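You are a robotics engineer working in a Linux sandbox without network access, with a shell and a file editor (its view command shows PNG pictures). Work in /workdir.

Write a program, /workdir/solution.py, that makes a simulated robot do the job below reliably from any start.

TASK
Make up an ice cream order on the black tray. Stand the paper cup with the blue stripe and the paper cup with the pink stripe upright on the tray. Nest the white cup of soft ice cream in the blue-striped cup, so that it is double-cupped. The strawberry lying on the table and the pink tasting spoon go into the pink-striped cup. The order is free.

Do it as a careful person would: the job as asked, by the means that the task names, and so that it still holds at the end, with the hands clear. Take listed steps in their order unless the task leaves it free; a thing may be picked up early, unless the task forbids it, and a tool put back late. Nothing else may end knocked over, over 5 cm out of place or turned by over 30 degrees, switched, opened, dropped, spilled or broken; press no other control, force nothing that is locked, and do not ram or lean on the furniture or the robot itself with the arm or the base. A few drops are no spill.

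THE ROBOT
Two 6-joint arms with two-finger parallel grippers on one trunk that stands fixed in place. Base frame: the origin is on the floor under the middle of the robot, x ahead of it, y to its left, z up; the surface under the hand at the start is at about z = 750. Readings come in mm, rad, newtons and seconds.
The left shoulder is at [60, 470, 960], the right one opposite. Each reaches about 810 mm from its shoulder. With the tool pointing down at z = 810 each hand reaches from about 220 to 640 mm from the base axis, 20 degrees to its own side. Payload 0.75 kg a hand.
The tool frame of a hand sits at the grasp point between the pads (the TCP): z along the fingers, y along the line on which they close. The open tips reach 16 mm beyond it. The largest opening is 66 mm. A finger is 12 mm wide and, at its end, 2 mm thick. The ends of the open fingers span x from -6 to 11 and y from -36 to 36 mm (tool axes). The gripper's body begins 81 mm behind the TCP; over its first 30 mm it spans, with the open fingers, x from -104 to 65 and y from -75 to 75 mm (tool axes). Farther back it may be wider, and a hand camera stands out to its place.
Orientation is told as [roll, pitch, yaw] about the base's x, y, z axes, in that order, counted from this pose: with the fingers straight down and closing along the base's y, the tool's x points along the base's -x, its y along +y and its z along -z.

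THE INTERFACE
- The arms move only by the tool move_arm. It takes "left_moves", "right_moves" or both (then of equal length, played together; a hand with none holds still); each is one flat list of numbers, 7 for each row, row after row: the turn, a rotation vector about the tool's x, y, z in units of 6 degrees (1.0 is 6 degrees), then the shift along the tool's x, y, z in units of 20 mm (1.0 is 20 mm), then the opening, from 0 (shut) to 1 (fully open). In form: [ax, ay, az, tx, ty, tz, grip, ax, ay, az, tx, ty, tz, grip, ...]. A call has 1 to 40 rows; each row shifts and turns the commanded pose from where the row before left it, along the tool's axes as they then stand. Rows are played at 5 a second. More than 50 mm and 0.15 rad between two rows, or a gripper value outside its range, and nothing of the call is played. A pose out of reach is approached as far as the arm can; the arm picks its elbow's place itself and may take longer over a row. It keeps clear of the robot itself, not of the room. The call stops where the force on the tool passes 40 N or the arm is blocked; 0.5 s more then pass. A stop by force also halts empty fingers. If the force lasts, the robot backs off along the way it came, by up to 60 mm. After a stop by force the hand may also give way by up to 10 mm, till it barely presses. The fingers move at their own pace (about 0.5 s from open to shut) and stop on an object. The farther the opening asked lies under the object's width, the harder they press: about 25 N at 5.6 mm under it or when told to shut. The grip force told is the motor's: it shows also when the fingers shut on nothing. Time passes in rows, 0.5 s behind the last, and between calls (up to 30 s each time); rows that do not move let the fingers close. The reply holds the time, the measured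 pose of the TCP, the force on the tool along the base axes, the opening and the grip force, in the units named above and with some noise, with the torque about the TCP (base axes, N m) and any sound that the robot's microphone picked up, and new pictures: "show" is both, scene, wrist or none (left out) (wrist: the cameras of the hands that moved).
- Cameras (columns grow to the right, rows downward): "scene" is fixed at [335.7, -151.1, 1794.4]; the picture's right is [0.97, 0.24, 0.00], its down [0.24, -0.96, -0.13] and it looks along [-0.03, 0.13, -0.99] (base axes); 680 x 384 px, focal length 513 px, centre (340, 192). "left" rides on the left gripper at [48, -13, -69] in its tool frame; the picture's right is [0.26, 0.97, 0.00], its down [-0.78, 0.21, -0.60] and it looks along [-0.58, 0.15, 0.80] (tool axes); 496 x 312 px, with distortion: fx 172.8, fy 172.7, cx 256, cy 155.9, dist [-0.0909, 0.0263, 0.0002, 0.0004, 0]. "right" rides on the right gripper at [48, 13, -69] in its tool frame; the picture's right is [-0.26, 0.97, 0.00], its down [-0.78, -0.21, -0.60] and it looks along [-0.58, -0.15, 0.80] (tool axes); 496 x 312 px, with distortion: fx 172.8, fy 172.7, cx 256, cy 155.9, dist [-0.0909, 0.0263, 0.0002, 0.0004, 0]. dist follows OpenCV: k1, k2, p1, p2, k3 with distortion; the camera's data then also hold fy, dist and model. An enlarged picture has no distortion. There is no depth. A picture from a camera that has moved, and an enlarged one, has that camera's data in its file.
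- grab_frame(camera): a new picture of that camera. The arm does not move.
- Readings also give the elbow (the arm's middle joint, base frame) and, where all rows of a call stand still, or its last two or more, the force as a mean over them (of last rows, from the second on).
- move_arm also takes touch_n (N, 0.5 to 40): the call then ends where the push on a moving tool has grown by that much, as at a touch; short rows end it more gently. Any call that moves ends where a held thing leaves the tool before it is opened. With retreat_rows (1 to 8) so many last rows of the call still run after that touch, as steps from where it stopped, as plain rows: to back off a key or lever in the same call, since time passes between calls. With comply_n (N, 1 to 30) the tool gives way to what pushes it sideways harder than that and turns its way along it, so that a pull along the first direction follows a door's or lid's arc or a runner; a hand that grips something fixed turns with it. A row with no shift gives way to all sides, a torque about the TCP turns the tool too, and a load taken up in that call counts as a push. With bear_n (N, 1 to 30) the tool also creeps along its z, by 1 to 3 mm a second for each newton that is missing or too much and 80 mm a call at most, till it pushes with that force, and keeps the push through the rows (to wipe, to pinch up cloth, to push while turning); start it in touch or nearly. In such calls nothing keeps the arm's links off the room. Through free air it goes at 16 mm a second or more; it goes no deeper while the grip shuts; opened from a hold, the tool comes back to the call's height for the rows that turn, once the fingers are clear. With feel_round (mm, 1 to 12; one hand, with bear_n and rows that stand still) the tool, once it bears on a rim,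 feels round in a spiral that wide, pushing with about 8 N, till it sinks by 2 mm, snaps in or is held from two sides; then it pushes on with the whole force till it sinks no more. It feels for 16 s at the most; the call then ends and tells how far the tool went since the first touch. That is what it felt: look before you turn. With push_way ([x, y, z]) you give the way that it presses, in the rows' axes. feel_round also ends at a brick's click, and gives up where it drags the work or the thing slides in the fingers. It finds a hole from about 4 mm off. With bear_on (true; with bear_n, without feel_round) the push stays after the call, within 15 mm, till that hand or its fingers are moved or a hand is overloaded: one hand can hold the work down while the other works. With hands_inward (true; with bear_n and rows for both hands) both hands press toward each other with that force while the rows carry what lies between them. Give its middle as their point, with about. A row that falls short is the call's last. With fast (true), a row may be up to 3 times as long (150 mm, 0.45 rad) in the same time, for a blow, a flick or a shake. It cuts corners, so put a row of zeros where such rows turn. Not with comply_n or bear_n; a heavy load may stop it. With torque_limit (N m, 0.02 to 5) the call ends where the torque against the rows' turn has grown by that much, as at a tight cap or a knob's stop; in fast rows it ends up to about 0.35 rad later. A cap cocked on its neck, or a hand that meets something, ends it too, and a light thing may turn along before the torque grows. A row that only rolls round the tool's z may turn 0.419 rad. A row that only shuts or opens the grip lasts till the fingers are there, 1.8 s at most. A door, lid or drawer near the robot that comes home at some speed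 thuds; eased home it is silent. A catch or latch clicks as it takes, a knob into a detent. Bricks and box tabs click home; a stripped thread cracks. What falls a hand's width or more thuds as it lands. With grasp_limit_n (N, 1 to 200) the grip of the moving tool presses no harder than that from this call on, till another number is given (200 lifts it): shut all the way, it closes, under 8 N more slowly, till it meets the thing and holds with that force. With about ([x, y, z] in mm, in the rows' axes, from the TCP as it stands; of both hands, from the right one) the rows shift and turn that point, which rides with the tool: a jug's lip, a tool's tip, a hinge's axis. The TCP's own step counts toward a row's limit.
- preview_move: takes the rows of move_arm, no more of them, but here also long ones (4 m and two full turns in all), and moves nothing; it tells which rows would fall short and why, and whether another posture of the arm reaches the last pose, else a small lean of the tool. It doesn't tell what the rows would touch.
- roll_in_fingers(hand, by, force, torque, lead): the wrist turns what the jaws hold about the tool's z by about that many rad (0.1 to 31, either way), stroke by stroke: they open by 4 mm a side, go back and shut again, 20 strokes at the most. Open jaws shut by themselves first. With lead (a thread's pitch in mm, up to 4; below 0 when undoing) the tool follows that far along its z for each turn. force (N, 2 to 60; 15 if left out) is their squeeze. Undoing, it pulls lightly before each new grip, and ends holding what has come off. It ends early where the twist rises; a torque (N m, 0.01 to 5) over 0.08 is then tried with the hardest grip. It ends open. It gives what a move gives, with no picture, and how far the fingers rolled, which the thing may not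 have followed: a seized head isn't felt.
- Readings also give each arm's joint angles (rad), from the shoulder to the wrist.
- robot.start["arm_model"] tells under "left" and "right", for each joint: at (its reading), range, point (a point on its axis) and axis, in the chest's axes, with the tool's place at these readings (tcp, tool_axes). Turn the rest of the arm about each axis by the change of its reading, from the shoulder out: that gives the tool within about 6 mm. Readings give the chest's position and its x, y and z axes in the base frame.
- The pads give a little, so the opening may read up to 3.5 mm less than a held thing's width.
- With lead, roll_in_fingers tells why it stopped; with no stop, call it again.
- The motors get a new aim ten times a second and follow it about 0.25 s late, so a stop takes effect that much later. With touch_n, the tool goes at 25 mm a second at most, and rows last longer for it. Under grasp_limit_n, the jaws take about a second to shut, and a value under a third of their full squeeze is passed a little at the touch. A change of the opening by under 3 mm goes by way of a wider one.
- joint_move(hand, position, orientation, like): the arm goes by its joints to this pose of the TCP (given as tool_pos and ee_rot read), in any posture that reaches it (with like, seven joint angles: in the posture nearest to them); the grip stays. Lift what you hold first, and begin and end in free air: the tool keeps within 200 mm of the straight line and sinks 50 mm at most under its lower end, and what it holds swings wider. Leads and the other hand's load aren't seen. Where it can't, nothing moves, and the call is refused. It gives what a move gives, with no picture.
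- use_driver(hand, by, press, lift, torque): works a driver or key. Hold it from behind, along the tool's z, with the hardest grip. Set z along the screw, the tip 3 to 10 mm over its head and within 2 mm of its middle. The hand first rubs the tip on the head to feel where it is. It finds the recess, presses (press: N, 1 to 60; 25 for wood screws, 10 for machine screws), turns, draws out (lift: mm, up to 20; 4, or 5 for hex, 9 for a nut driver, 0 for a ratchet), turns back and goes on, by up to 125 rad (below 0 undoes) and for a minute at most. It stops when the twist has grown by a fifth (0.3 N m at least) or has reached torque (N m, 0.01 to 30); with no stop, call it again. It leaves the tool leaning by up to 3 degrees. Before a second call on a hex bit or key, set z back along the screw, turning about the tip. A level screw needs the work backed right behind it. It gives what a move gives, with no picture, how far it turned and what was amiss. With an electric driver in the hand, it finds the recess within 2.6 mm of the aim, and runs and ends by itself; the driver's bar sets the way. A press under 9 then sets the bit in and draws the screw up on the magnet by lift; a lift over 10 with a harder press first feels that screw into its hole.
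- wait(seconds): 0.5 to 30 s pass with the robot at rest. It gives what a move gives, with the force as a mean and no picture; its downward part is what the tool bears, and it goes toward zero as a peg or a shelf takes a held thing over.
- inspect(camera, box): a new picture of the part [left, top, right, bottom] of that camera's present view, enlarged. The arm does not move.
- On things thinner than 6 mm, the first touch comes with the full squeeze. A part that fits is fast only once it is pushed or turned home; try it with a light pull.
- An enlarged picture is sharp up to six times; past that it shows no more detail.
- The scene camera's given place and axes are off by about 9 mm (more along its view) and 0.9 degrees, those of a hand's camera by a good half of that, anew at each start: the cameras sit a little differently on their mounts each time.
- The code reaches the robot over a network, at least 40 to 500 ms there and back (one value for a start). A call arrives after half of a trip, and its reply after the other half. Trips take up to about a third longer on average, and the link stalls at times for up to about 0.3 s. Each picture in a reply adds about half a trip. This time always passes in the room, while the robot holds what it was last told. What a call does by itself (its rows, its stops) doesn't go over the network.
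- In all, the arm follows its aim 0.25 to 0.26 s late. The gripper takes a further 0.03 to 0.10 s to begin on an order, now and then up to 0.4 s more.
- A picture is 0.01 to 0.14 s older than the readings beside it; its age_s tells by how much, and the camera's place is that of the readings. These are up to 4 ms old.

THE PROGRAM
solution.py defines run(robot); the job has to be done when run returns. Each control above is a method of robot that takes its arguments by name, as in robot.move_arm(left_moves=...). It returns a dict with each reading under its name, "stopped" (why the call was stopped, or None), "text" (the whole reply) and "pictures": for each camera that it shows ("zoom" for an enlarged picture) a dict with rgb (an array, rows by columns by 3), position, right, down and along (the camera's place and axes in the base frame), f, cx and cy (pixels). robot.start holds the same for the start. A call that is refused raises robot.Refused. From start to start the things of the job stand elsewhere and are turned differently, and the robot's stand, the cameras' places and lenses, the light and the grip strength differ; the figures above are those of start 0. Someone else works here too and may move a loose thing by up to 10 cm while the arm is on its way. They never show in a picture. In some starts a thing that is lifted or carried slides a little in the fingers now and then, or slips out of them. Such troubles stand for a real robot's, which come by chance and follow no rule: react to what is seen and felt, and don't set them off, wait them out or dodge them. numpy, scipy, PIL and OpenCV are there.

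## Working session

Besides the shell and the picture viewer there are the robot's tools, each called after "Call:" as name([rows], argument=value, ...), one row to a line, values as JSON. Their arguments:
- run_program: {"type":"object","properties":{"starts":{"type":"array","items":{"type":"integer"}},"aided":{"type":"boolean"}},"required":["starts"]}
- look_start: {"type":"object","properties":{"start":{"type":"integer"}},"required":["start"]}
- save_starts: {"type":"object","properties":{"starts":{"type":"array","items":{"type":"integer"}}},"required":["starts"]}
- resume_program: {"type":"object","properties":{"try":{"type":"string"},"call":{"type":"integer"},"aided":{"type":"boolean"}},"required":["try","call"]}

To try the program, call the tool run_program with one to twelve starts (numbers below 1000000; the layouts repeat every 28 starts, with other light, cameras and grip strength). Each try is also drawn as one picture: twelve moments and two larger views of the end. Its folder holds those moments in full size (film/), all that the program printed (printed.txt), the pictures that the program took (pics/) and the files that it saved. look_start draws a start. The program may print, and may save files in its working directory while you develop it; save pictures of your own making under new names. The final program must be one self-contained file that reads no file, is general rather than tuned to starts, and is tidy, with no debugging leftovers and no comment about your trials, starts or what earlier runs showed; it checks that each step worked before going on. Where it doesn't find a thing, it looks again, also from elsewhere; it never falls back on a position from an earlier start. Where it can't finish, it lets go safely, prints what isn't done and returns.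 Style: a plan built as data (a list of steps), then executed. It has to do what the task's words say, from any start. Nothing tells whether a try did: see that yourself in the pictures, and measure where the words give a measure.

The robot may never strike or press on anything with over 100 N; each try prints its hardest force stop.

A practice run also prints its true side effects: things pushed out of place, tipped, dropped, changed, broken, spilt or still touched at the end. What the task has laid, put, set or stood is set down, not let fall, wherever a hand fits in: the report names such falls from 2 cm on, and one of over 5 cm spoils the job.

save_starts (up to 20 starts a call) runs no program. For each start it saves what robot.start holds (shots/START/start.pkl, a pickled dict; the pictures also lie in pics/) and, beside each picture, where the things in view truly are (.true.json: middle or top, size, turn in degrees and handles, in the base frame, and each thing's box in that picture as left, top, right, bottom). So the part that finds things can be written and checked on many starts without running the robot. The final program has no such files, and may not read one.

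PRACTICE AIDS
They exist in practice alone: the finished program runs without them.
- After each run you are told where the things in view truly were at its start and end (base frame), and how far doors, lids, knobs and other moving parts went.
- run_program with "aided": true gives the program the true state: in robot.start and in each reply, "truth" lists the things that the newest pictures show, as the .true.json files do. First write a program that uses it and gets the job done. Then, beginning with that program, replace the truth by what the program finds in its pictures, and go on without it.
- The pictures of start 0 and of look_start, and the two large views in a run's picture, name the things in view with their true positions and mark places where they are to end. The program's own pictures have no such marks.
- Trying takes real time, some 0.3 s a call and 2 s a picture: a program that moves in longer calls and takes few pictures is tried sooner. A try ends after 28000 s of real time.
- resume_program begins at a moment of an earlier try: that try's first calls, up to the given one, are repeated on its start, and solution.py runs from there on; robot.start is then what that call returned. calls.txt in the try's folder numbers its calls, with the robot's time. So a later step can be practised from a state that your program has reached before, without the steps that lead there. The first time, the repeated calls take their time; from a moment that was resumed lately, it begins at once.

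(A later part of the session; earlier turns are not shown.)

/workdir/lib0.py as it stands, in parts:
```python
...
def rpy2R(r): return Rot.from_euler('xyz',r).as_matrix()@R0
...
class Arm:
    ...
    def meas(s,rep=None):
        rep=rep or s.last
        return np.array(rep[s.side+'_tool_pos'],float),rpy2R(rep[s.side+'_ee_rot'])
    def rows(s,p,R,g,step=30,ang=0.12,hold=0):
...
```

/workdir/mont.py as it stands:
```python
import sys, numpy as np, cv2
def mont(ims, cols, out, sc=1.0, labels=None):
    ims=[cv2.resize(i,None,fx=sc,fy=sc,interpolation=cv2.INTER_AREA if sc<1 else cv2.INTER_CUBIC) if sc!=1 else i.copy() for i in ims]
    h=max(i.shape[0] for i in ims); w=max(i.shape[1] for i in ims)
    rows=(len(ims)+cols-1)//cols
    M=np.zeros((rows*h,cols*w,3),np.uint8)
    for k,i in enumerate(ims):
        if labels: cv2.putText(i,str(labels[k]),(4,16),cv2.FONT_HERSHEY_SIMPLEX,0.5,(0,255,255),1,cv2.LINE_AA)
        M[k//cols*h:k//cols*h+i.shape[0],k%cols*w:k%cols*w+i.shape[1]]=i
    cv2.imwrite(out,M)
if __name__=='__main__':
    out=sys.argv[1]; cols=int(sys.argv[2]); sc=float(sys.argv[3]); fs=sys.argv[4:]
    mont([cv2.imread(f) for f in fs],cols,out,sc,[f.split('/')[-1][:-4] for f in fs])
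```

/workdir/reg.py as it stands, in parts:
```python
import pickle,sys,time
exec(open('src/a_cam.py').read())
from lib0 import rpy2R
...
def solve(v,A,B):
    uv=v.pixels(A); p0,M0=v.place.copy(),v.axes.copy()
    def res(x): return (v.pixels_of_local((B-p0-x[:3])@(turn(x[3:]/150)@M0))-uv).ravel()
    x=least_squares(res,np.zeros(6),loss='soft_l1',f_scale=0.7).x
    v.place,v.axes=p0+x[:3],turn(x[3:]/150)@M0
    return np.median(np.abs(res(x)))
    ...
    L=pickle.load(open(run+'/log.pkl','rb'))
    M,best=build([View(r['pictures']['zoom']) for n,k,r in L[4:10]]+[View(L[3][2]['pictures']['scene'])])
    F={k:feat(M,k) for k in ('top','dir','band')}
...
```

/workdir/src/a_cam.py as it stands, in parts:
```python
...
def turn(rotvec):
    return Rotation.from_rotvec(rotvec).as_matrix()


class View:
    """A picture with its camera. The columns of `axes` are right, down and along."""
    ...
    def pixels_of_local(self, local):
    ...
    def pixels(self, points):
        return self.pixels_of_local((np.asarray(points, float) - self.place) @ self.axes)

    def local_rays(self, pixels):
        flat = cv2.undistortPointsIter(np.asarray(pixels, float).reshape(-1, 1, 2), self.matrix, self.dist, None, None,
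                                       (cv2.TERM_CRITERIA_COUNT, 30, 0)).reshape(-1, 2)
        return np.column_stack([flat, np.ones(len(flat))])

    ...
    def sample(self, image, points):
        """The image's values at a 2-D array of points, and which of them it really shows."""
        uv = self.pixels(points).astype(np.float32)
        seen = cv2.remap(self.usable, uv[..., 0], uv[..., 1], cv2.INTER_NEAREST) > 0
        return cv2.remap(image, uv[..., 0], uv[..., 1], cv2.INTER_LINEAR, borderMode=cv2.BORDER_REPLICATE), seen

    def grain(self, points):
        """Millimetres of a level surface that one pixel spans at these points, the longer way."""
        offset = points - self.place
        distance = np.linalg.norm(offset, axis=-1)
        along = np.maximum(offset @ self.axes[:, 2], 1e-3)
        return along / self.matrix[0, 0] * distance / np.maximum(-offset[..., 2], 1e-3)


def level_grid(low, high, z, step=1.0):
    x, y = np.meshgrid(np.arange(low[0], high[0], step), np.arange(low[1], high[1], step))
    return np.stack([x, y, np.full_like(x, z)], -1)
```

View /workdir/w/a.png

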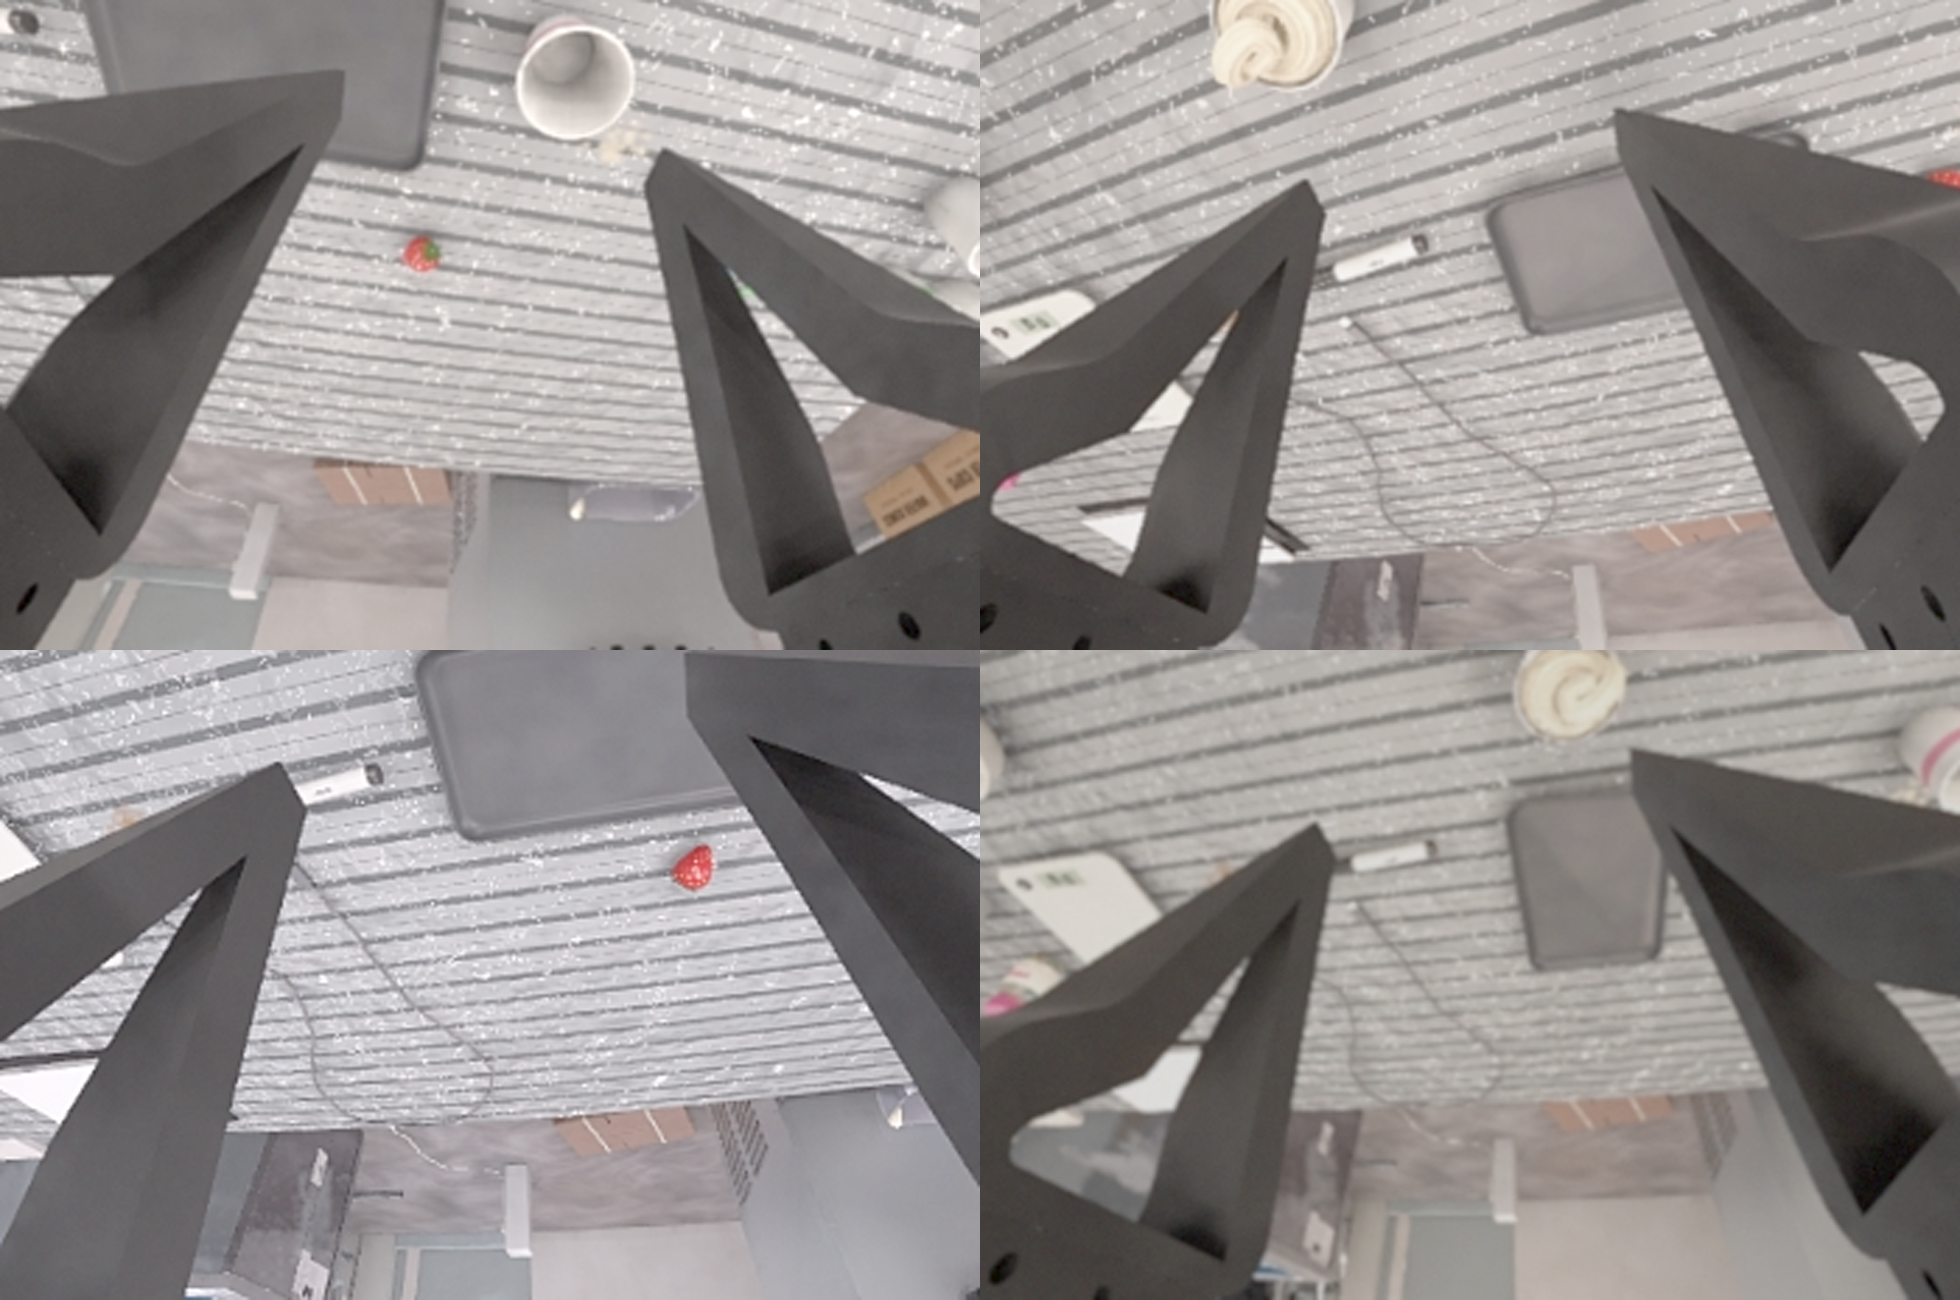

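```bash
cd /workdir; cat > fing.py <<'E'
import pickle,sys,time
exec(open('src/a_cam.py').read())
from lib0 import rpy2R
from mont import mont
np.set_printoptions(precision=2,suppress=True,linewidth=200)
def outline(V,half):
    P=[];T=[];S=[];E=[]
    for sg in (-1,1):
        W=(V+[0,half,0])*[1,sg,1]
        for e,n in ((0,16),(1,4),(2,12)):
            t=np.linspace(0.25,0.75,n) if e==1 else np.linspace(0.06,0.94,n)
            P.append(W[e]+t[:,None]*(W[e+1]-W[e])); T.append(np.tile((W[e+1]-W[e])/np.linalg.norm(W[e+1]-W[e]),(n,1))); S+= [sg]*n
    return np.vstack(P),np.vstack(T),np.array(S)
def pn(v,c,M,P,T,S):
    uv=v.pixels_of_local((P-c)@M); d=v.pixels_of_local((P+0.1*T-c)@M)-uv; d/=np.linalg.norm(d,axis=-1,keepdims=True)
    return uv,np.stack([d[...,1],-d[...,0]],-1)*S[:,None]
def samp(g,uv): return ndimage.map_coordinates(g,[uv[...,1],uv[...,0]],order=1,mode='nearest')
def edges(g,uv,n,w):
    s=np.arange(-w,w+.01,0.25); pr=samp(g,uv[:,None]+s[:,None]*n[:,None]); d=np.gradient(pr,axis=1); d=ndimage.gaussian_filter1d(d,2,axis=1)
    k=d.argmax(1); ok=(k>0)&(k<len(s)-1)&(d.max(1)>1.0)&(uv[:,0]>4)&(uv[:,0]<491)&(uv[:,1]<307)
    return uv+s[k][:,None]*n,ok
def fit(v,c0,M0,V,half):
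    g=cv2.GaussianBlur(np.minimum(v.rgb.mean(2),110).astype(np.float32),(0,0),0.7); P,T,S=outline(V,half)
    gg=np.log(cv2.GaussianBlur(g,(0,0),1.5))
    C=c0+np.stack(np.meshgrid(np.arange(-9,9.1,1),np.arange(-9,9.1,1),np.arange(-21,21.1,1.5)),-1).reshape(-1,3)@M0.T
    uv,n=pn(v,C[:,None],M0,P,T,S); sc=np.clip(samp(gg,uv+3*n)-samp(gg,uv-3*n),-.5,.5).mean(1)
    x=np.r_[C[sc.argmax()]-c0,0,0,0]
    for w in (8,5,3):
        uv,n=pn(v,c0+x[:3],turn(x[3:])@M0,P,T,S); e,ok=edges(g,uv,n,w)
        def res(x): return np.r_[((v.pixels_of_local((P-c0-x[:3])@(turn(x[3:])@M0))-e)*n).sum(1)[ok]/0.5,x[3:]/0.006]
        r=least_squares(res,x,loss='soft_l1',x_scale=[1,1,1,.01,.01,.01]); x=r.x
    return x,e,n,ok,np.median(np.abs(r.fun))*0.5
if __name__=='__main__':
    D=[]
    for i in range(28):
        s=pickle.load(open(f'shots/{i}/start.pkl','rb'))
        for c in ('left','right'):
            v=View(s['pictures'][c]); R=rpy2R(s[c+'_ee_rot']); D.append((v,R.T@(v.place-s[c+'_tool_pos']),R.T@v.axes,33.))
    V=np.array([[-19,0,-30],[-4,0,16],[4,1.5,16],[10,6,-8.]])
    for it in range(5):
        F=[fit(v,c,M,V,h) for v,c,M,h in D]; X=np.array([f[0] for f in F])
        print(it,'med err',np.median([f[4] for f in F]),'mean',X[:,:3].mean(0),X[:,:3].std(0),np.degrees(X[:,3:]).std(0))
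        def unpack(p): return np.array([[p[0],0,-30],[p[1],0,p[2]],[p[3],p[4],p[2]],[p[5],p[6],-8]])
        def res(p):
            P,T,S=outline(unpack(p),33); o=[]
            for (v,c,M,h),f,x in zip(D,F,p[7:].reshape(-1,6)):
                o+=[((v.pixels_of_local((P-c-x[:3])@(turn(x[3:]/100)@M))-f[1])*f[2]).sum(1)[f[3]]/0.5,x[3:]/0.6,(x[:3]@M)/[2.5,2.5,7]]
            return np.concatenate(o)
        p0=np.r_[V[0,0],V[1,0],V[1,2],V[2,0],V[2,1],V[3,0],V[3,1],(X*[1,1,1,100,100,100]).ravel()]
        sp=np.zeros((len(res(p0)),len(p0)),bool); sp[:,:7]=1; k=0
        for j,f in enumerate(F): m=f[3].sum()+6; sp[k:k+m,7+6*j:13+6*j]=1; k+=m
        p=least_squares(res,p0,loss='soft_l1',jac_sparsity=sp,max_nfev=40).x; V=unpack(p); print(V.ravel())
    ims=[]
    for (v,c,M,h),f in zip(D,F):
        print((f[0][:3]@M),np.degrees(f[0][3:]),f[3].sum(),round(f[4],2),end=' | ')
        a=v.rgb[...,::-1].copy(); uv,n=pn(v,c+f[0][:3],turn(f[0][3:])@M,*outline(V,33))
        for u in uv: cv2.circle(a,tuple(np.round(u).astype(int)),1,(0,255,0),-1)
        ims.append(a[70:,60:440])
    mont(ims[:20],5,'w/a.png')
E
time python3 fing.py
```

```text
0 med err 0.5656820670334192 mean [-10.25   0.71  -3.85] [4.74 3.59 5.91] [1.2  1.64 0.44]
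[-12.45   0.   -30.    -3.96   0.    19.25   5.76   0.14  19.25  13.82   5.59  -8.  ]
1 med err 0.23378086265983977 mean [-1.24  0.03  1.97] [4.2  3.77 6.15] [1.65 0.61 0.46]
[-12.35   0.   -30.    -4.12   0.    19.32   5.84   0.08  19.32  13.44   6.12  -8.  ]
2 med err 0.2233604912510674 mean [-1.34  0.04  1.88] [4.19 3.78 6.16] [1.68 0.63 0.48]
[-12.35   0.   -30.    -4.14   0.    19.26   5.85   0.07  19.26  13.41   6.1   -8.  ]
3 med err 0.222437545923357 mean [-1.37  0.03  1.81] [4.18 3.8  6.17] [1.68 0.63 0.49]
[-12.35   0.   -30.    -4.14   0.    19.24   5.85   0.07  19.24  13.39   6.15  -8.  ]
4 med err 0.22662929089191372 mean [-1.36  0.04  1.81] [4.18 3.79 6.17] [1.68 0.63 0.49]
[-12.34   0.   -30.    -4.13   0.    19.25   5.85   0.09  19.25  13.42   6.07  -8.  ]
[1.94 0.34 5.14] [ 2.03 -0.    0.76] 64 0.23 | [-1.79  0.28  1.41] [-1.95  0.04 -0.67] 64 0.25 | [ 2.83  0.36 10.89] [ 0.92 -0.1   0.29] 64 0.24 | [-0.85 -0.61  5.66] [-0.88 -0.29 -0.33] 64 0.24 | [ 0.39 -1.47  1.21] [1.59 0.45 0.11] 64 0.23 | [-2.87  4.25  0.54] [-1.81 -0.08 -0.08] 63 0.12 | [-0.62  0.26 18.97] [ 3.1  -1.22 -0.08] 64 0.23 | [-0.52  5.65 23.07] [-1.24 -2.15 -0.05] 62 0.22 | [0.89 4.71 1.33] [ 1.82 -0.18  0.7 ] 64 0.25 | [-3.34  0.7  10.88] [-1.01 -0.66 -0.07] 64 0.22 | [5.04 1.12 4.53] [1.41 0.05 0.37] 64 0.03 | [-2.85  4.08  1.92] [-1.93 -0.19 -0.4 ] 64 0.24 | [ 2.19  2.36 -5.25] [1.95 0.09 0.23] 64 0.23 | [-1.38  6.69 -3.73] [-1.59 -0.16 -0.28] 63 0.23 | [-1.3   2.08  0.11] [ 1.64 -0.23 -0.12] 64 0.24 | [-3.1  -0.85 -0.03] [-1.32  0.33 -0.59] 64 0.23 | [-2.07  0.72 -0.76] [ 2.55 -0.11  0.92] 64 0.21 | [-1.37 -1.9  -1.74] [-1.48  0.65 -0.83] 64 0.24 | [7.58 0.17 6.02] [ 0.3  -0.25 -0.11] 64 0.21 | [-3.97  0.91 -7.93] [-1.11  0.84 -0.12] 63 0.2 | [ 3.63 -1.62  6.72] [ 0.91 -0.14 -0.17]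 64 0.25 | [-0.76 -5.07  4.69] [-1.98  0.18 -0.24] 64 0.23 | [ 4.05 -0.1   3.04] [ 1.56  0.04 -0.24] 60 0.28 | [0.98 1.38 3.35] [-1.89  0.08 -0.02] 59 0.24 | [ 3.43 -3.12  5.29] [1.33 0.32 0.16] 64 0.22 | [-2.13  0.5  -5.6 ] [-1.54  1.14 -0.16] 64 0.24 | [ 4.4  -0.24 -4.81] [1.42 1.08 0.46] 62 0.09 | [-1.35  4.39  1.77] [-1.44  0.35 -0.5 ] 61 0.25 | [ 0.33 -0.5   0.89] [ 1.34 -0.23 -0.08] 64 0.23 | [ 0.31 -1.11  1.62] [-2.75  0.67  0.09] 64 0.22 | [-0.97  1.78  6.33] [ 2.09 -1.19  0.58] 64 0.22 | [-4.13 -2.81  4.91] [-1.45  0.02 -0.11] 64 0.22 | [  2.91   2.88 -10.98] [1.64 0.33 0.08] 62 0.24 | [-0.35 -0.61 -9.86] [-2.11  1.24 -0.83] 64 0.24 | [  2.26   2.8  -10.96] [ 2.27  1.12 -0.11] 64 0.22 | [-9.92 -0.59 18.09] [ 0.31 -1.37 -0.15] 63 0.23 | [ 0.09 -0.35  6.21] [ 1.65 -0.28  0.37] 64 0.19 | [-1.52  1.08 10.56] [-1.88 -1.29  0.15] 63 0.2 | [ 1.7   3.86 -7.15] [ 2.16 -0.01  0.11] 64 0.18 | [-6.67 -2.91 14.29] [-1.53 -0.45 -1.55] 58 0.04 | [ 5.08 -2.72  5.83] [ 1.47  0.08 -0.31] 64 0.18 | [-4.   -2.35  0.98] [-1.58  0.18 -0.35] 62 0.21 | [3.02 2.25 3.19] [1.35 0.14 0.14] 64 0.2 | [-2.29 -3.03  6.93] [-1.35 -0.28  0.12] 64 0.15 | [ 2.1   4.68 -2.01] [ 1.86 -0.16  0.42] 64 0.23 | [-1.32  0.9   4.56] [-1.2  -0.05 -0.81] 64 0.22 | [  0.28  -0.54 -10.34] [2.36 0.4  1.1 ] 64 0.28 | [ 0.93 -2.86  4.58] [-1.56 -0.5  -0.8 ] 63 0.23 | [ 6.84 -0.33 14.99] [ 0.53 -0.08  0.06] 64 0.23 | [-1.87  1.11 -5.67] [-1.38  0.63  0.  ] 64 0.21 | [ 0.87 -0.02 -2.31] [2.32 0.63 0.46] 64 0.23 | [1.81 1.04 1.12] [-2.26 -0.32 -0.28] 64 0.23 | [3.86 0.41 2.78] [0.42 0.   0.43] 64 0.24 | [-1.02 -2.69  3.43] [-1.87  0.21 -1.09] 64 0.2 | [3.62 2.61 8.71] [ 0.83 -1.06  0.43] 62 0.22 | [-4.66  1.52  0.67] [-1.64  0.14 -0.62] 61 0.23 | 
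real	2m13.719s
user	2m7.484s
sys	0m5.348s
```

View /workdir/w/a.png

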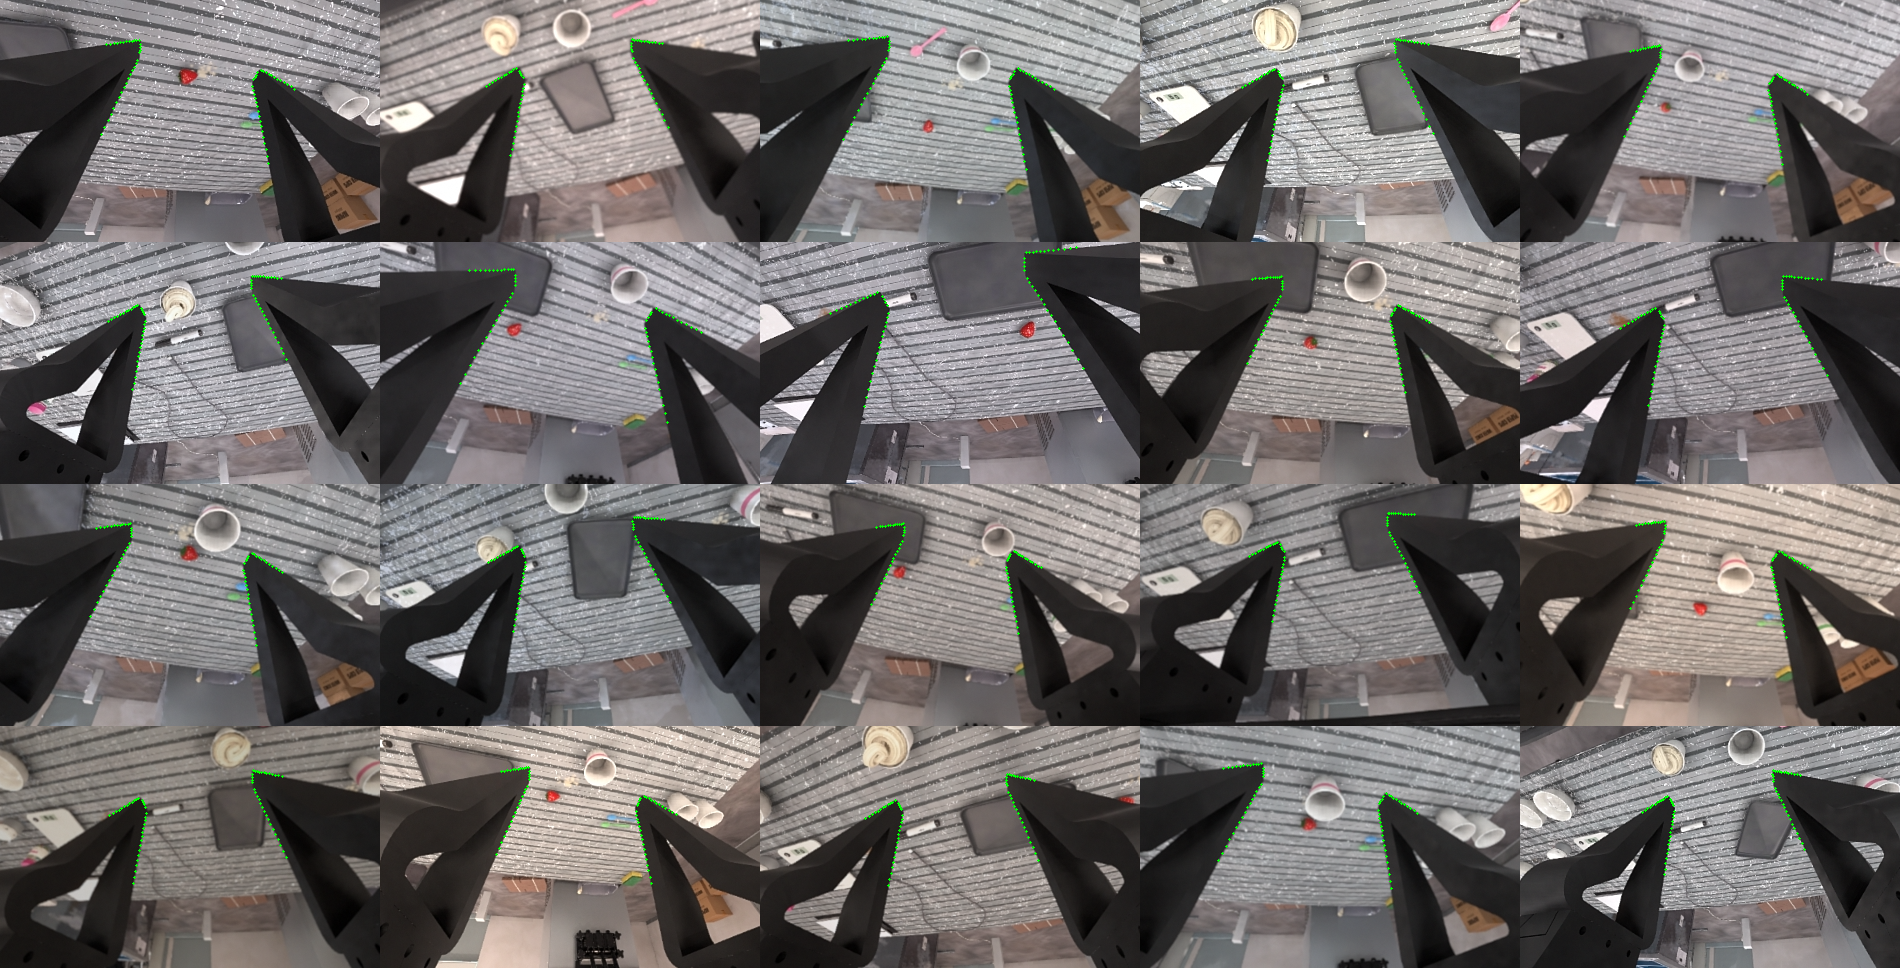

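```bash
cd /workdir; cat > fing2.py <<'E'
from fing import *
import os
D=[]
for i in range(28):
    s=pickle.load(open(f'shots/{i}/start.pkl','rb'))
    for c in ('left','right'):
        v=View(s['pictures'][c]); R=rpy2R(s[c+'_ee_rot']); D.append((v,R.T@(v.place-s[c+'_tool_pos']),R.T@v.axes,33.))
V=np.array([[-12.3,0,-30],[-4.1,0,19.2],[5.8,0,19.2],[13.4,6,-8.]])
if not os.path.exists('w/F.pkl'): pickle.dump([fit(v,c,M,V,h) for v,c,M,h in D],open('w/F.pkl','wb'))
F=pickle.load(open('w/F.pkl','rb'))
obs=[(j,33.,f[1],f[2],f[3]) for j,f in enumerate(F)]
X=np.array([f[0] for f in F])
for st in (0,1):
    L=pickle.load(open(f'runs/004_start{st}/log.pkl','rb'))
    for k,(c,i) in enumerate((('left',18),('right',41))):
        j=2*st+k; v=View(L[i][2]['pictures'][c]); _,c0,M0,_=D[j]; x=X[j]
        g=cv2.GaussianBlur(np.minimum(v.rgb.mean(2),110).astype(np.float32),(0,0),0.7)
        uv,n=pn(v,c0+x[:3],turn(x[3:])@M0,*outline(V,16.5)); e,ok=edges(g,uv,n,6); print(j,ok.sum(),((e-uv)*n).sum(1)[::4])
        obs+=[(j,16.5,e,n,ok)]*3
def unpack(p): return np.array([[p[0],p[1],-30],[p[2],p[3],p[4]],[p[5],p[6],p[4]],[p[7],p[8],-8]])
p=np.r_[-12.3,0,-4.1,0,19.2,5.8,0,13.4,6]
def resj(j,p,x,O):
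    v,c,M,_=D[j]; o=[x[3:]/0.007,(x[:3]@M)/[2.5,2.5,7]]
    for jj,h,e,n,ok in obs:
        if jj==j:
            r=((v.pixels_of_local((O[h]-c-x[:3])@(turn(x[3:])@M))-e)*n).sum(1)[ok]/0.6; o.append(r)
    return np.concatenate(o)
OO=lambda p:{h:outline(unpack(p),h)[0] for h in (33.,16.5)}
for it in range(12):
    N=9+6*len(D); H=np.zeros((N,N)); b=np.zeros(N); O=OO(p); Os=[OO(p+1e-4*np.eye(9)[k]) for k in range(9)]; al=[]
    for j in range(len(D)):
        r=resj(j,p,X[j],O); J=np.array([(resj(j,p,X[j],Os[k])-r)/1e-4 for k in range(9)]+[(resj(j,p,X[j]+1e-6*np.eye(6)[k],O)-r)/1e-6 for k in range(6)]).T
        w=1/(1+r**2); w[:6]=1; ix=np.r_[0:9,9+6*j:15+6*j]; H[np.ix_(ix,ix)]+=J.T@(w[:,None]*J); b[ix]+=J.T@(w*r); al.append(np.median(np.abs(r[6:]))*.6)
    d=-np.linalg.solve(H,b); p+=d[:9]; X+=d[9:].reshape(-1,6)
print(unpack(p),np.sqrt(np.diag(np.linalg.inv(H))[:9]),np.median(al))
for k in (0,1): print(X[k::2,:3].mean(0),X[k::2,:3].std(0),np.degrees(X[k::2,3:]).mean(0),np.degrees(X[k::2,3:]).std(0))
print(np.array([x[:3]@d[2] for x,d in zip(X,D)]).std(0))
E
time python3 fing2.py
```

```text
0 63 [-4.5  -3.   -5.   -0.25  0.25  0.    0.75  1.5  -4.75 -3.25 -2.   -1.   -0.75  0.    0.5   0.75]
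1 63 [-5.   -3.5  -2.   -1.25  0.25  0.25  0.75  0.75 -5.25 -3.25 -5.   -0.25  0.75  1.25  1.5   2.25]
2 62 [-6.   -4.25 -2.5  -1.25 -0.25  0.75  1.75  2.5  -5.   -3.5  -2.   -1.25  0.    0.    0.5   1.5 ]
3 52 [-6.   -6.   -5.25 -4.   -2.25  2.    2.5   2.75 -1.    0.25  1.75  6.   -1.   -1.   -0.25  0.5 ]
[[-19.06   4.46 -30.  ]
 [ -2.74   0.16  17.91]
 [  6.96   0.6   17.91]
 [ 12.25  12.1   -8.  ]] [0.65 0.07 0.56 0.06 0.66 0.55 0.08 0.46 0.26] 0.15899811292589944
[ 0.13 -0.43 -0.5 ] [4.4  3.39 6.05] [ 0.08  0.   -0.28] [0.34 0.19 0.27]
[-0.27  0.46  0.92] [5.34 3.54 5.98] [-0.02  0.02  0.12] [0.27 0.21 0.39]
[3.02 2.82 7.47]
real	0m22.105s
user	0m21.261s
sys	0m1.041s
```

```bash
cd /workdir; cat > src/b_level.py <<'E'
STRIPE_PITCH = 40.5


def brightness(view):
    return np.log(view.rgb.astype(np.float32).mean(2) + 15)


def stripe_marks(view, middle, reach):
    """Pixels on the middle lines of the cloth's dark stripes, which run roughly along y."""
    grid = level_grid(middle - reach, middle + reach, TABLE)
    image, seen = view.sample(brightness(view), grid)
    seen = cv2.erode((seen & (view.grain(grid) < 5)).astype(np.uint8), np.ones((9, 27), np.uint8)) > 0
    image = cv2.blur(cv2.morphologyEx(image, cv2.MORPH_OPEN, np.ones((9, 1), np.uint8)), (1, 7))
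    flank = cv2.blur(image, (5, 1))
    left, right = np.roll(flank, 10, 1), np.roll(flank, -10, 1)
    depth = np.minimum(left, right) - cv2.blur(image, (5, 1))
    ridge = cv2.GaussianBlur(image, (0, 0), 6, sigmaY=0.1) - cv2.GaussianBlur(image, (0, 0), 3, sigmaY=0.1)
    before, after = np.roll(ridge, 1, 1), np.roll(ridge, -1, 1)
    found = seen & (ridge > before) & (ridge >= after) & (depth > 0.12) & (np.abs(left - right) < depth)
    rows, cols = np.nonzero(found)
    spacing = np.clip(3 * view.grain(grid[rows, cols]), 3, 12).astype(int)
    rows, cols = rows[rows % spacing == 0], cols[rows % spacing == 0]
    a, b, c = before[rows, cols], ridge[rows, cols], after[rows, cols]
    points = grid[rows, cols]
    points[:, 0] += 0.5 * (a - c) / (a - 2 * b + c)
    return view.pixels(points)


def level_by_stripes(view, middle, reach, turn_doubt, height_doubt):
    """Corrects the view's axes and height so that the cloth's stripes come out parallel and evenly spaced.
    Returns the stripes' x offset, or None (and changes nothing) where too few stripes are seen."""
    marks = stripe_marks(view, middle, reach)
    if len(marks) < 60:
        return None
    rays, next_u, next_v = (view.local_rays(marks + d) @ view.axes.T for d in ((0, 0), (1, 0), (0, 1)))
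    height = view.place[2] - TABLE

    def across(rays, rotations, rises):
        turned = rays @ np.swapaxes(rotations, -1, -2)
        return view.place[0] + turned[..., 0] * (height + rises) / np.maximum(-turned[..., 2], 0.02)

    def wrap(x):
        return (x + STRIPE_PITCH / 2) % STRIPE_PITCH - STRIPE_PITCH / 2

    here = across(rays, np.eye(3), 0)
    per_pixel = np.hypot(across(next_u, np.eye(3), 0) - here, across(next_v, np.eye(3), 0) - here)
    near = np.argsort(per_pixel)[:int(0.6 * len(marks))]
    near = near[::max(1, len(near) // 250)]
    steps = np.linspace(-2, 2, 9)
    guesses = np.stack(np.meshgrid(steps, steps, steps, steps[::2]), -1).reshape(-1, 4)
    doubt = np.array([turn_doubt] * 3 + [height_doubt])
    scaled = guesses * doubt
    waves = np.exp(2j * np.pi / STRIPE_PITCH * across(rays[near], turn(scaled[:, :3]), scaled[:, 3:])).mean(1)

    def misfit(x, chosen):
        off = wrap(across(rays[chosen], turn(x[:3] * turn_doubt), x[3] * height_doubt) - x[4])
        return np.concatenate([off / (0.5 * per_pixel[chosen] + 0.2), 2 * x[:4]])

    best = None
    for k in np.argsort(0.004 * (guesses ** 2).sum(1) - np.abs(waves))[:3]:
        x = np.append(guesses[k], np.angle(waves[k]) * STRIPE_PITCH / (2 * np.pi))
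        for chosen, width in ((near, 5), (slice(None), 3), (slice(None), 1)):
            fit = least_squares(misfit, x, args=(chosen,), loss="cauchy", f_scale=width, max_nfev=25)
            x = fit.x
        if best is None or fit.cost < best.cost:
            best = fit
    good = np.abs(best.fun[:-4]) < 2
    spread = np.sqrt(np.diag(np.linalg.inv(best.jac.T @ best.jac))[:4]) * doubt
    view.quality = (good.sum(), len(good), np.degrees(spread[:3]).round(2), spread[3].round(2))
    if good.sum() < 50 or good.mean() < 0.5 or np.abs(best.x[:4]).max() > 4:
        return None
    view.axes = turn(best.x[:3] * turn_doubt) @ view.axes
    view.place = view.place + [0, 0, best.x[3] * height_doubt]
    return wrap(best.x[4])
E
cat > t.py <<'E'
import pickle,sys,time,json
for f in ('a_cam','b_level'): exec(open(f'src/{f}.py').read())
np.set_printoptions(precision=2,suppress=True,linewidth=200)
def rep(v,mid,reach,td,hd):
    p0,M0=v.place.copy(),v.axes.copy(); t=time.time()
    ph=level_by_stripes(v,mid,reach,td,hd)
    return f"ph {ph if ph is None else round(ph,1)} dz {(v.place-p0)[2]:.1f} dr {np.degrees(Rotation.from_matrix(v.axes@M0.T).as_rotvec())} {getattr(v,'quality',None)} t{time.time()-t:.1f}"
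for i in range(0,28):
    s=pickle.load(open(f'shots/{i}/start.pkl','rb'))
    print(i,rep(View(s['pictures']['scene']),np.array([500.,0]),np.array([350,600]),0.015,10))
for run in ('runs/004_start0','runs/004_start1'):
    L=pickle.load(open(run+'/log.pkl','rb'))
    for i,(n,k,r) in enumerate(L):
        for side in ('left','right'):
            if side in r.get('pictures',{}):
                v=View(r['pictures'][side]); print(i,side,np.round(r[side+'_tool_pos']),rep(v,v.place[:2],400,0.06,7))
E
python3 t.py
```

```text
0 ph -16.0 dz 0.7 dr [-0.12 -0.08 -0.09] (np.int64(1630), 3009, array([0.04, 0.06, 0.01]), np.float64(0.42)) t0.8
1 ph -8.9 dz 6.0 dr [-0.26 -0.22  0.31] (np.int64(1760), 1935, array([0.04, 0.09, 0.01]), np.float64(0.43)) t0.5
2 ph -19.5 dz 18.9 dr [-0.24 -0.02  0.14] (np.int64(1809), 2940, array([0.06, 0.1 , 0.01]), np.float64(0.8)) t0.6
3 ph -16.0 dz 17.1 dr [-0.01  0.12  0.5 ] (np.int64(1562), 1821, array([0.05, 0.08, 0.01]), np.float64(0.44)) t0.4
4 ph -14.5 dz -0.2 dr [ 0.29 -0.52 -0.07] (np.int64(1380), 1850, array([0.06, 0.11, 0.03]), np.float64(2.49)) t0.5
5 ph -4.1 dz -13.4 dr [ 0.34 -0.83 -0.15] (np.int64(1713), 1977, array([0.04, 0.09, 0.01]), np.float64(0.55)) t0.5
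6 ph -4.6 dz 3.8 dr [-0.08  0.55 -0.76] (np.int64(1485), 1978, array([0.05, 0.09, 0.01]), np.float64(0.57)) t0.6
7 ph 5.4 dz 9.7 dr [-0.28  0.07  0.46] (np.int64(1439), 1519, array([0.06, 0.11, 0.01]), np.float64(0.52)) t0.5
8 ph -5.6 dz 4.0 dr [0.22 0.02 0.02] (np.int64(1802), 1915, array([0.06, 0.11, 0.01]), np.float64(0.84)) t0.4
9 ph 4.1 dz 5.1 dr [ 0.28  0.07 -0.01] (np.int64(1662), 1933, array([0.04, 0.11, 0.01]), np.float64(0.6)) t0.4
10 ph -3.7 dz -8.1 dr [-0.43 -0.12 -1.04] (np.int64(1664), 2829, array([0.06, 0.11, 0.01]), np.float64(0.39)) t0.6
11 ph -9.8 dz 13.8 dr [ 0.78 -0.41  0.22] (np.int64(1640), 2217, array([0.05, 0.1 , 0.02]), np.float64(1.72)) t0.4
12 ph -4.2 dz 6.9 dr [1.59 0.13 0.87] (np.int64(1312), 1935, array([0.06, 0.08, 0.02]), np.float64(0.74)) t0.4
13 ph 17.4 dz -1.4 dr [-0.47  1.17 -0.45] (np.int64(1584), 2901, array([0.06, 0.11, 0.01]), np.float64(0.71)) t0.6
14 ph -7.2 dz -7.7 dr [-0.65 -0.73 -0.09] (np.int64(1677), 3164, array([0.04, 0.07, 0.01]), np.float64(0.48)) t0.8
15 ph 6.3 dz -1.2 dr [ 0.23 -0.92  0.69] (np.int64(1544), 1634, array([0.05, 0.11, 0.01]), np.float64(0.38)) t0.6
16 ph -2.8 dz 2.9 dr [-0.26 -0.57 -0.73] (np.int64(1714), 2684, array([0.04, 0.07, 0.01]), np.float64(0.3)) t0.7
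17 ph -4.4 dz 4.5 dr [ 0.49  0.34 -0.21] (np.int64(1524), 1626, array([0.07, 0.13, 0.01]), np.float64(0.8)) t0.6
18 ph -19.3 dz 25.5 dr [ 0.14 -0.11  0.58] (np.int64(2018), 2407, array([0.05, 0.1 , 0.01]), np.float64(0.85)) t0.6
19 ph -7.4 dz 20.5 dr [-0.59  0.16  0.22] (np.int64(1592), 1685, array([0.04, 0.09, 0.01]), np.float64(0.51)) t0.5
20 ph -6.1 dz -8.2 dr [ 0.52  0.15 -0.56] (np.int64(1423), 1851, array([0.05, 0.11, 0.01]), np.float64(0.46)) t0.6
21 ph -2.9 dz -5.4 dr [-0.49 -0.44  0.13] (np.int64(1244), 1461, array([0.05, 0.11, 0.02]), np.float64(1.78)) t0.6
22 ph 19.9 dz 16.8 dr [-0.66 -0.28  1.06] (np.int64(1472), 1676, array([0.05, 0.07, 0.01]), np.float64(0.59)) t0.5
23 ph -0.5 dz 8.8 dr [ 0.19  0.79 -0.38] (np.int64(1426), 1544, array([0.06, 0.1 , 0.01]), np.float64(0.31)) t0.6
24 ph -9.6 dz 12.2 dr [ 0.03  0.63 -0.23] (np.int64(1230), 1377, array([0.05, 0.09, 0.01]), np.float64(0.64)) t0.5
25 ph -11.1 dz -5.5 dr [-0.65 -0.05  0.62] (np.int64(1566), 2616, array([0.04, 0.08, 0.01]), np.float64(0.51)) t0.6
26 ph -2.7 dz 3.7 dr [-0.57 -0.01 -0.65] (np.int64(1919), 2430, array([0.04, 0.08, 0.01]), np.float64(0.32)) t0.5
27 ph 0.0 dz -2.6 dr [0.06 0.13 0.31] (np.int64(1484), 1918, array([0.05, 0.1 , 0.02]), np.float64(1.45)) t0.6
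0 left [ 328.  132. 1008.] ph -20.0 dz 0.7 dr [ 1.89  1.42 -1.77] (np.int64(732), 979, array([0.07, 0.08, 0.02]), np.float64(0.4)) t0.3
0 right [ 274.  -94. 1085.] ph -8.4 dz 10.0 dr [ 3.51  1.77 -1.15] (np.int64(586), 602, array([0.09, 0.17, 0.03]), np.float64(0.78)) t0.4
13 left [262. 169. 909.] ph -19.9 dz 2.1 dr [ 2.1   1.33 -1.95] (np.int64(598), 838, array([0.04, 0.08, 0.03]), np.float64(0.34)) t0.4
14 left [263. 168. 858.] ph -19.8 dz 2.1 dr [ 2.07  1.34 -1.99] (np.int64(443), 687, array([0.05, 0.08, 0.04]), np.float64(0.34)) t0.5
16 left [476. 165. 883.] ph -18.9 dz -1.5 dr [ 2.53  1.28 -1.58] (np.int64(416), 576, array([0.1 , 0.16, 0.08]), np.float64(0.86)) t0.5
17 left [482. 163. 818.] ph None dz 0.0 dr [0. 0. 0.] (np.int64(99), 340, array([0.03, 0.01, 0.11]), np.float64(0.15)) t0.5
18 left [481. 164. 816.] ph None dz 0.0 dr [0. 0. 0.] (np.int64(117), 364, array([0.01, 0.  , 0.06]), np.float64(0.04)) t0.5
19 left [481. 164. 816.] ph None dz 0.0 dr [0. 0. 0.] (np.int64(94), 361, array([0.02, 0.  , 0.09]), np.float64(0.05)) t0.5
22 left [322.  47. 888.] ph -20.2 dz 2.2 dr [ 2.29  1.15 -1.85] (np.int64(515), 704, array([0.07, 0.04, 0.04]), np.float64(0.15)) t0.6
23 left [320.  48. 953.] ph 18.8 dz -0.6 dr [ 2.33  1.19 -1.13] (np.int64(470), 579, array([0.1 , 0.05, 0.05]), np.float64(0.31)) t0.5
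24 left [ 507. -101.  922.] ph -19.7 dz -0.5 dr [ 3.25  0.55 -0.82] (np.int64(177), 206, array([0.22, 0.21, 0.25]), np.float64(1.8)) t0.3
32 right [315. -98. 908.] ph -8.2 dz 7.6 dr [ 3.39  1.49 -2.73] (np.int64(505), 566, array([0.06, 0.08, 0.04]), np.float64(0.36)) t0.4
33 right [316. -97. 856.] ph -8.2 dz 7.5 dr [ 3.29  1.32 -3.13] (np.int64(427), 508, array([0.05, 0.07, 0.04]), np.float64(0.3)) t0.4
35 right [ 543. -140.  882.] ph -9.4 dz 5.6 dr [ 3.72  0.19 -2.78] (np.int64(343), 358, array([0.07, 0.11, 0.06]), np.float64(0.67)) t0.4
36 right [ 547. -137.  818.] ph -10.4 dz 6.4 dr [ 3.47  0.05 -3.2 ] (np.int64(153), 163, array([0.1 , 0.15, 0.1 ]), np.float64(0.75)) t0.3
39 right [ 284. -306.  886.] ph -12.8 dz 4.0 dr [ 0.46 -0.17 -4.53] (np.int64(152), 188, array([0.25, 0.07, 0.19]), np.float64(0.92)) t0.3
40 right [ 285. -305.  817.] ph -11.9 dz 2.9 dr [-0.94  0.23 -4.59] (np.int64(161), 182, array([0.14, 0.06, 0.13]), np.float64(0.31)) t0.3
41 right [ 285. -305.  816.] ph -11.4 dz 2.4 dr [-0.99  0.29 -4.77] (np.int64(161), 176, array([0.14, 0.07, 0.13]), np.float64(0.32)) t0.3
42 right [ 284. -305.  815.] ph -11.6 dz 2.5 dr [-1.    0.3  -4.69] (np.int64(160), 185, array([0.14, 0.07, 0.13]), np.float64(0.32)) t0.3
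0 left [ 303.  185. 1090.] ph -12.6 dz -0.5 dr [ 0.16  3.07 -0.53] (np.int64(689), 726, array([0.09, 0.13, 0.03]), np.float64(0.61)) t0.6
0 right [ 331. -125. 1007.] ph -6.3 dz -4.6 dr [-3.48 -1.51  0.69] (np.int64(731), 957, array([0.06, 0.08, 0.02]), np.float64(0.41)) t0.4
13 left [415. 264. 907.] ph -12.3 dz -1.3 dr [-0.5   2.6   0.49] (np.int64(635), 786, array([0.04, 0.08, 0.03]), np.float64(0.3)) t0.5
14 left [417. 263. 856.] ph -12.4 dz -1.0 dr [-0.38  2.56  0.73] (np.int64(453), 596, array([0.05, 0.08, 0.03]), np.float64(0.3)) t0.4
16 left [682. 203. 878.] ph -15.0 dz -2.0 dr [-0.74  2.16 -0.25] (np.int64(368), 473, array([0.11, 0.19, 0.11]), np.float64(1.01)) t0.3
17 left [685. 202. 814.] ph None dz 0.0 dr [0. 0. 0.] (np.int64(183), 320, array([0.01, 0.  , 0.04]), np.float64(0.02)) t0.4
18 left [684. 202. 808.] ph None dz 0.0 dr [0. 0. 0.] (np.int64(149), 285, array([0.02, 0.  , 0.06]), np.float64(0.03)) t0.4
19 left [683. 202. 808.] ph None dz 0.0 dr [0. 0. 0.] (np.int64(179), 314, array([0.03, 0.01, 0.07]), np.float64(0.02)) t0.3
22 left [413. 158. 887.] ph -12.0 dz -2.1 dr [-0.19  2.37  0.36] (np.int64(583), 704, array([0.08, 0.03, 0.03]), np.float64(0.1)) t0.4
23 left [410. 159. 952.] ph -10.3 dz -1.8 dr [-0.09  3.21  0.63] (np.int64(510), 555, array([0.08, 0.05, 0.04]), np.float64(0.23)) t0.4
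24 left [551. -20. 921.] ph -18.8 dz -0.2 dr [0.29 2.15 0.37] (np.int64(164), 182, array([0.19, 0.23, 0.22]), np.float64(1.87)) t0.2
32 right [299. -59. 907.] ph -7.0 dz -3.9 dr [-3.07 -2.09  1.18] (np.int64(524), 782, array([0.06, 0.07, 0.04]), np.float64(0.37)) t0.5
33 right [299. -57. 856.] ph -6.9 dz -3.5 dr [-3.06 -2.02  1.41] (np.int64(403), 657, array([0.06, 0.07, 0.05]), np.float64(0.31)) t0.5
35 right [592. -59. 881.] ph -5.6 dz -4.1 dr [-3.19 -1.05  0.51] (np.int64(323), 432, array([0.09, 0.11, 0.08]), np.float64(0.66)) t0.3
36 right [596. -55. 818.] ph None dz 0.0 dr [0. 0. 0.] (np.int64(51), 161, array([0.12, 0.23, 0.09]), np.float64(0.93)) t0.4
39 right [ 353. -310.  888.] ph -3.5 dz -2.0 dr [-0.76  0.31  2.52] (np.int64(187), 279, array([0.15, 0.06, 0.11]), np.float64(0.51)) t0.4
40 right [ 355. -310.  816.] ph -3.9 dz -0.3 dr [-0.18  0.23  2.69] (np.int64(172), 300, array([0.11, 0.06, 0.12]), np.float64(0.25)) t0.3
41 right [ 354. -310.  815.] ph -3.3 dz -1.2 dr [-0.13  0.29  2.65] (np.int64(166), 292, array([0.11, 0.06, 0.11]), np.float64(0.23)) t0.3
42 right [ 354. -310.  815.] ph -3.4 dz -1.0 dr [-0.18  0.29  2.64] (np.int64(170), 283, array([0.11, 0.06, 0.11]), np.float64(0.24)) t0.3
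```

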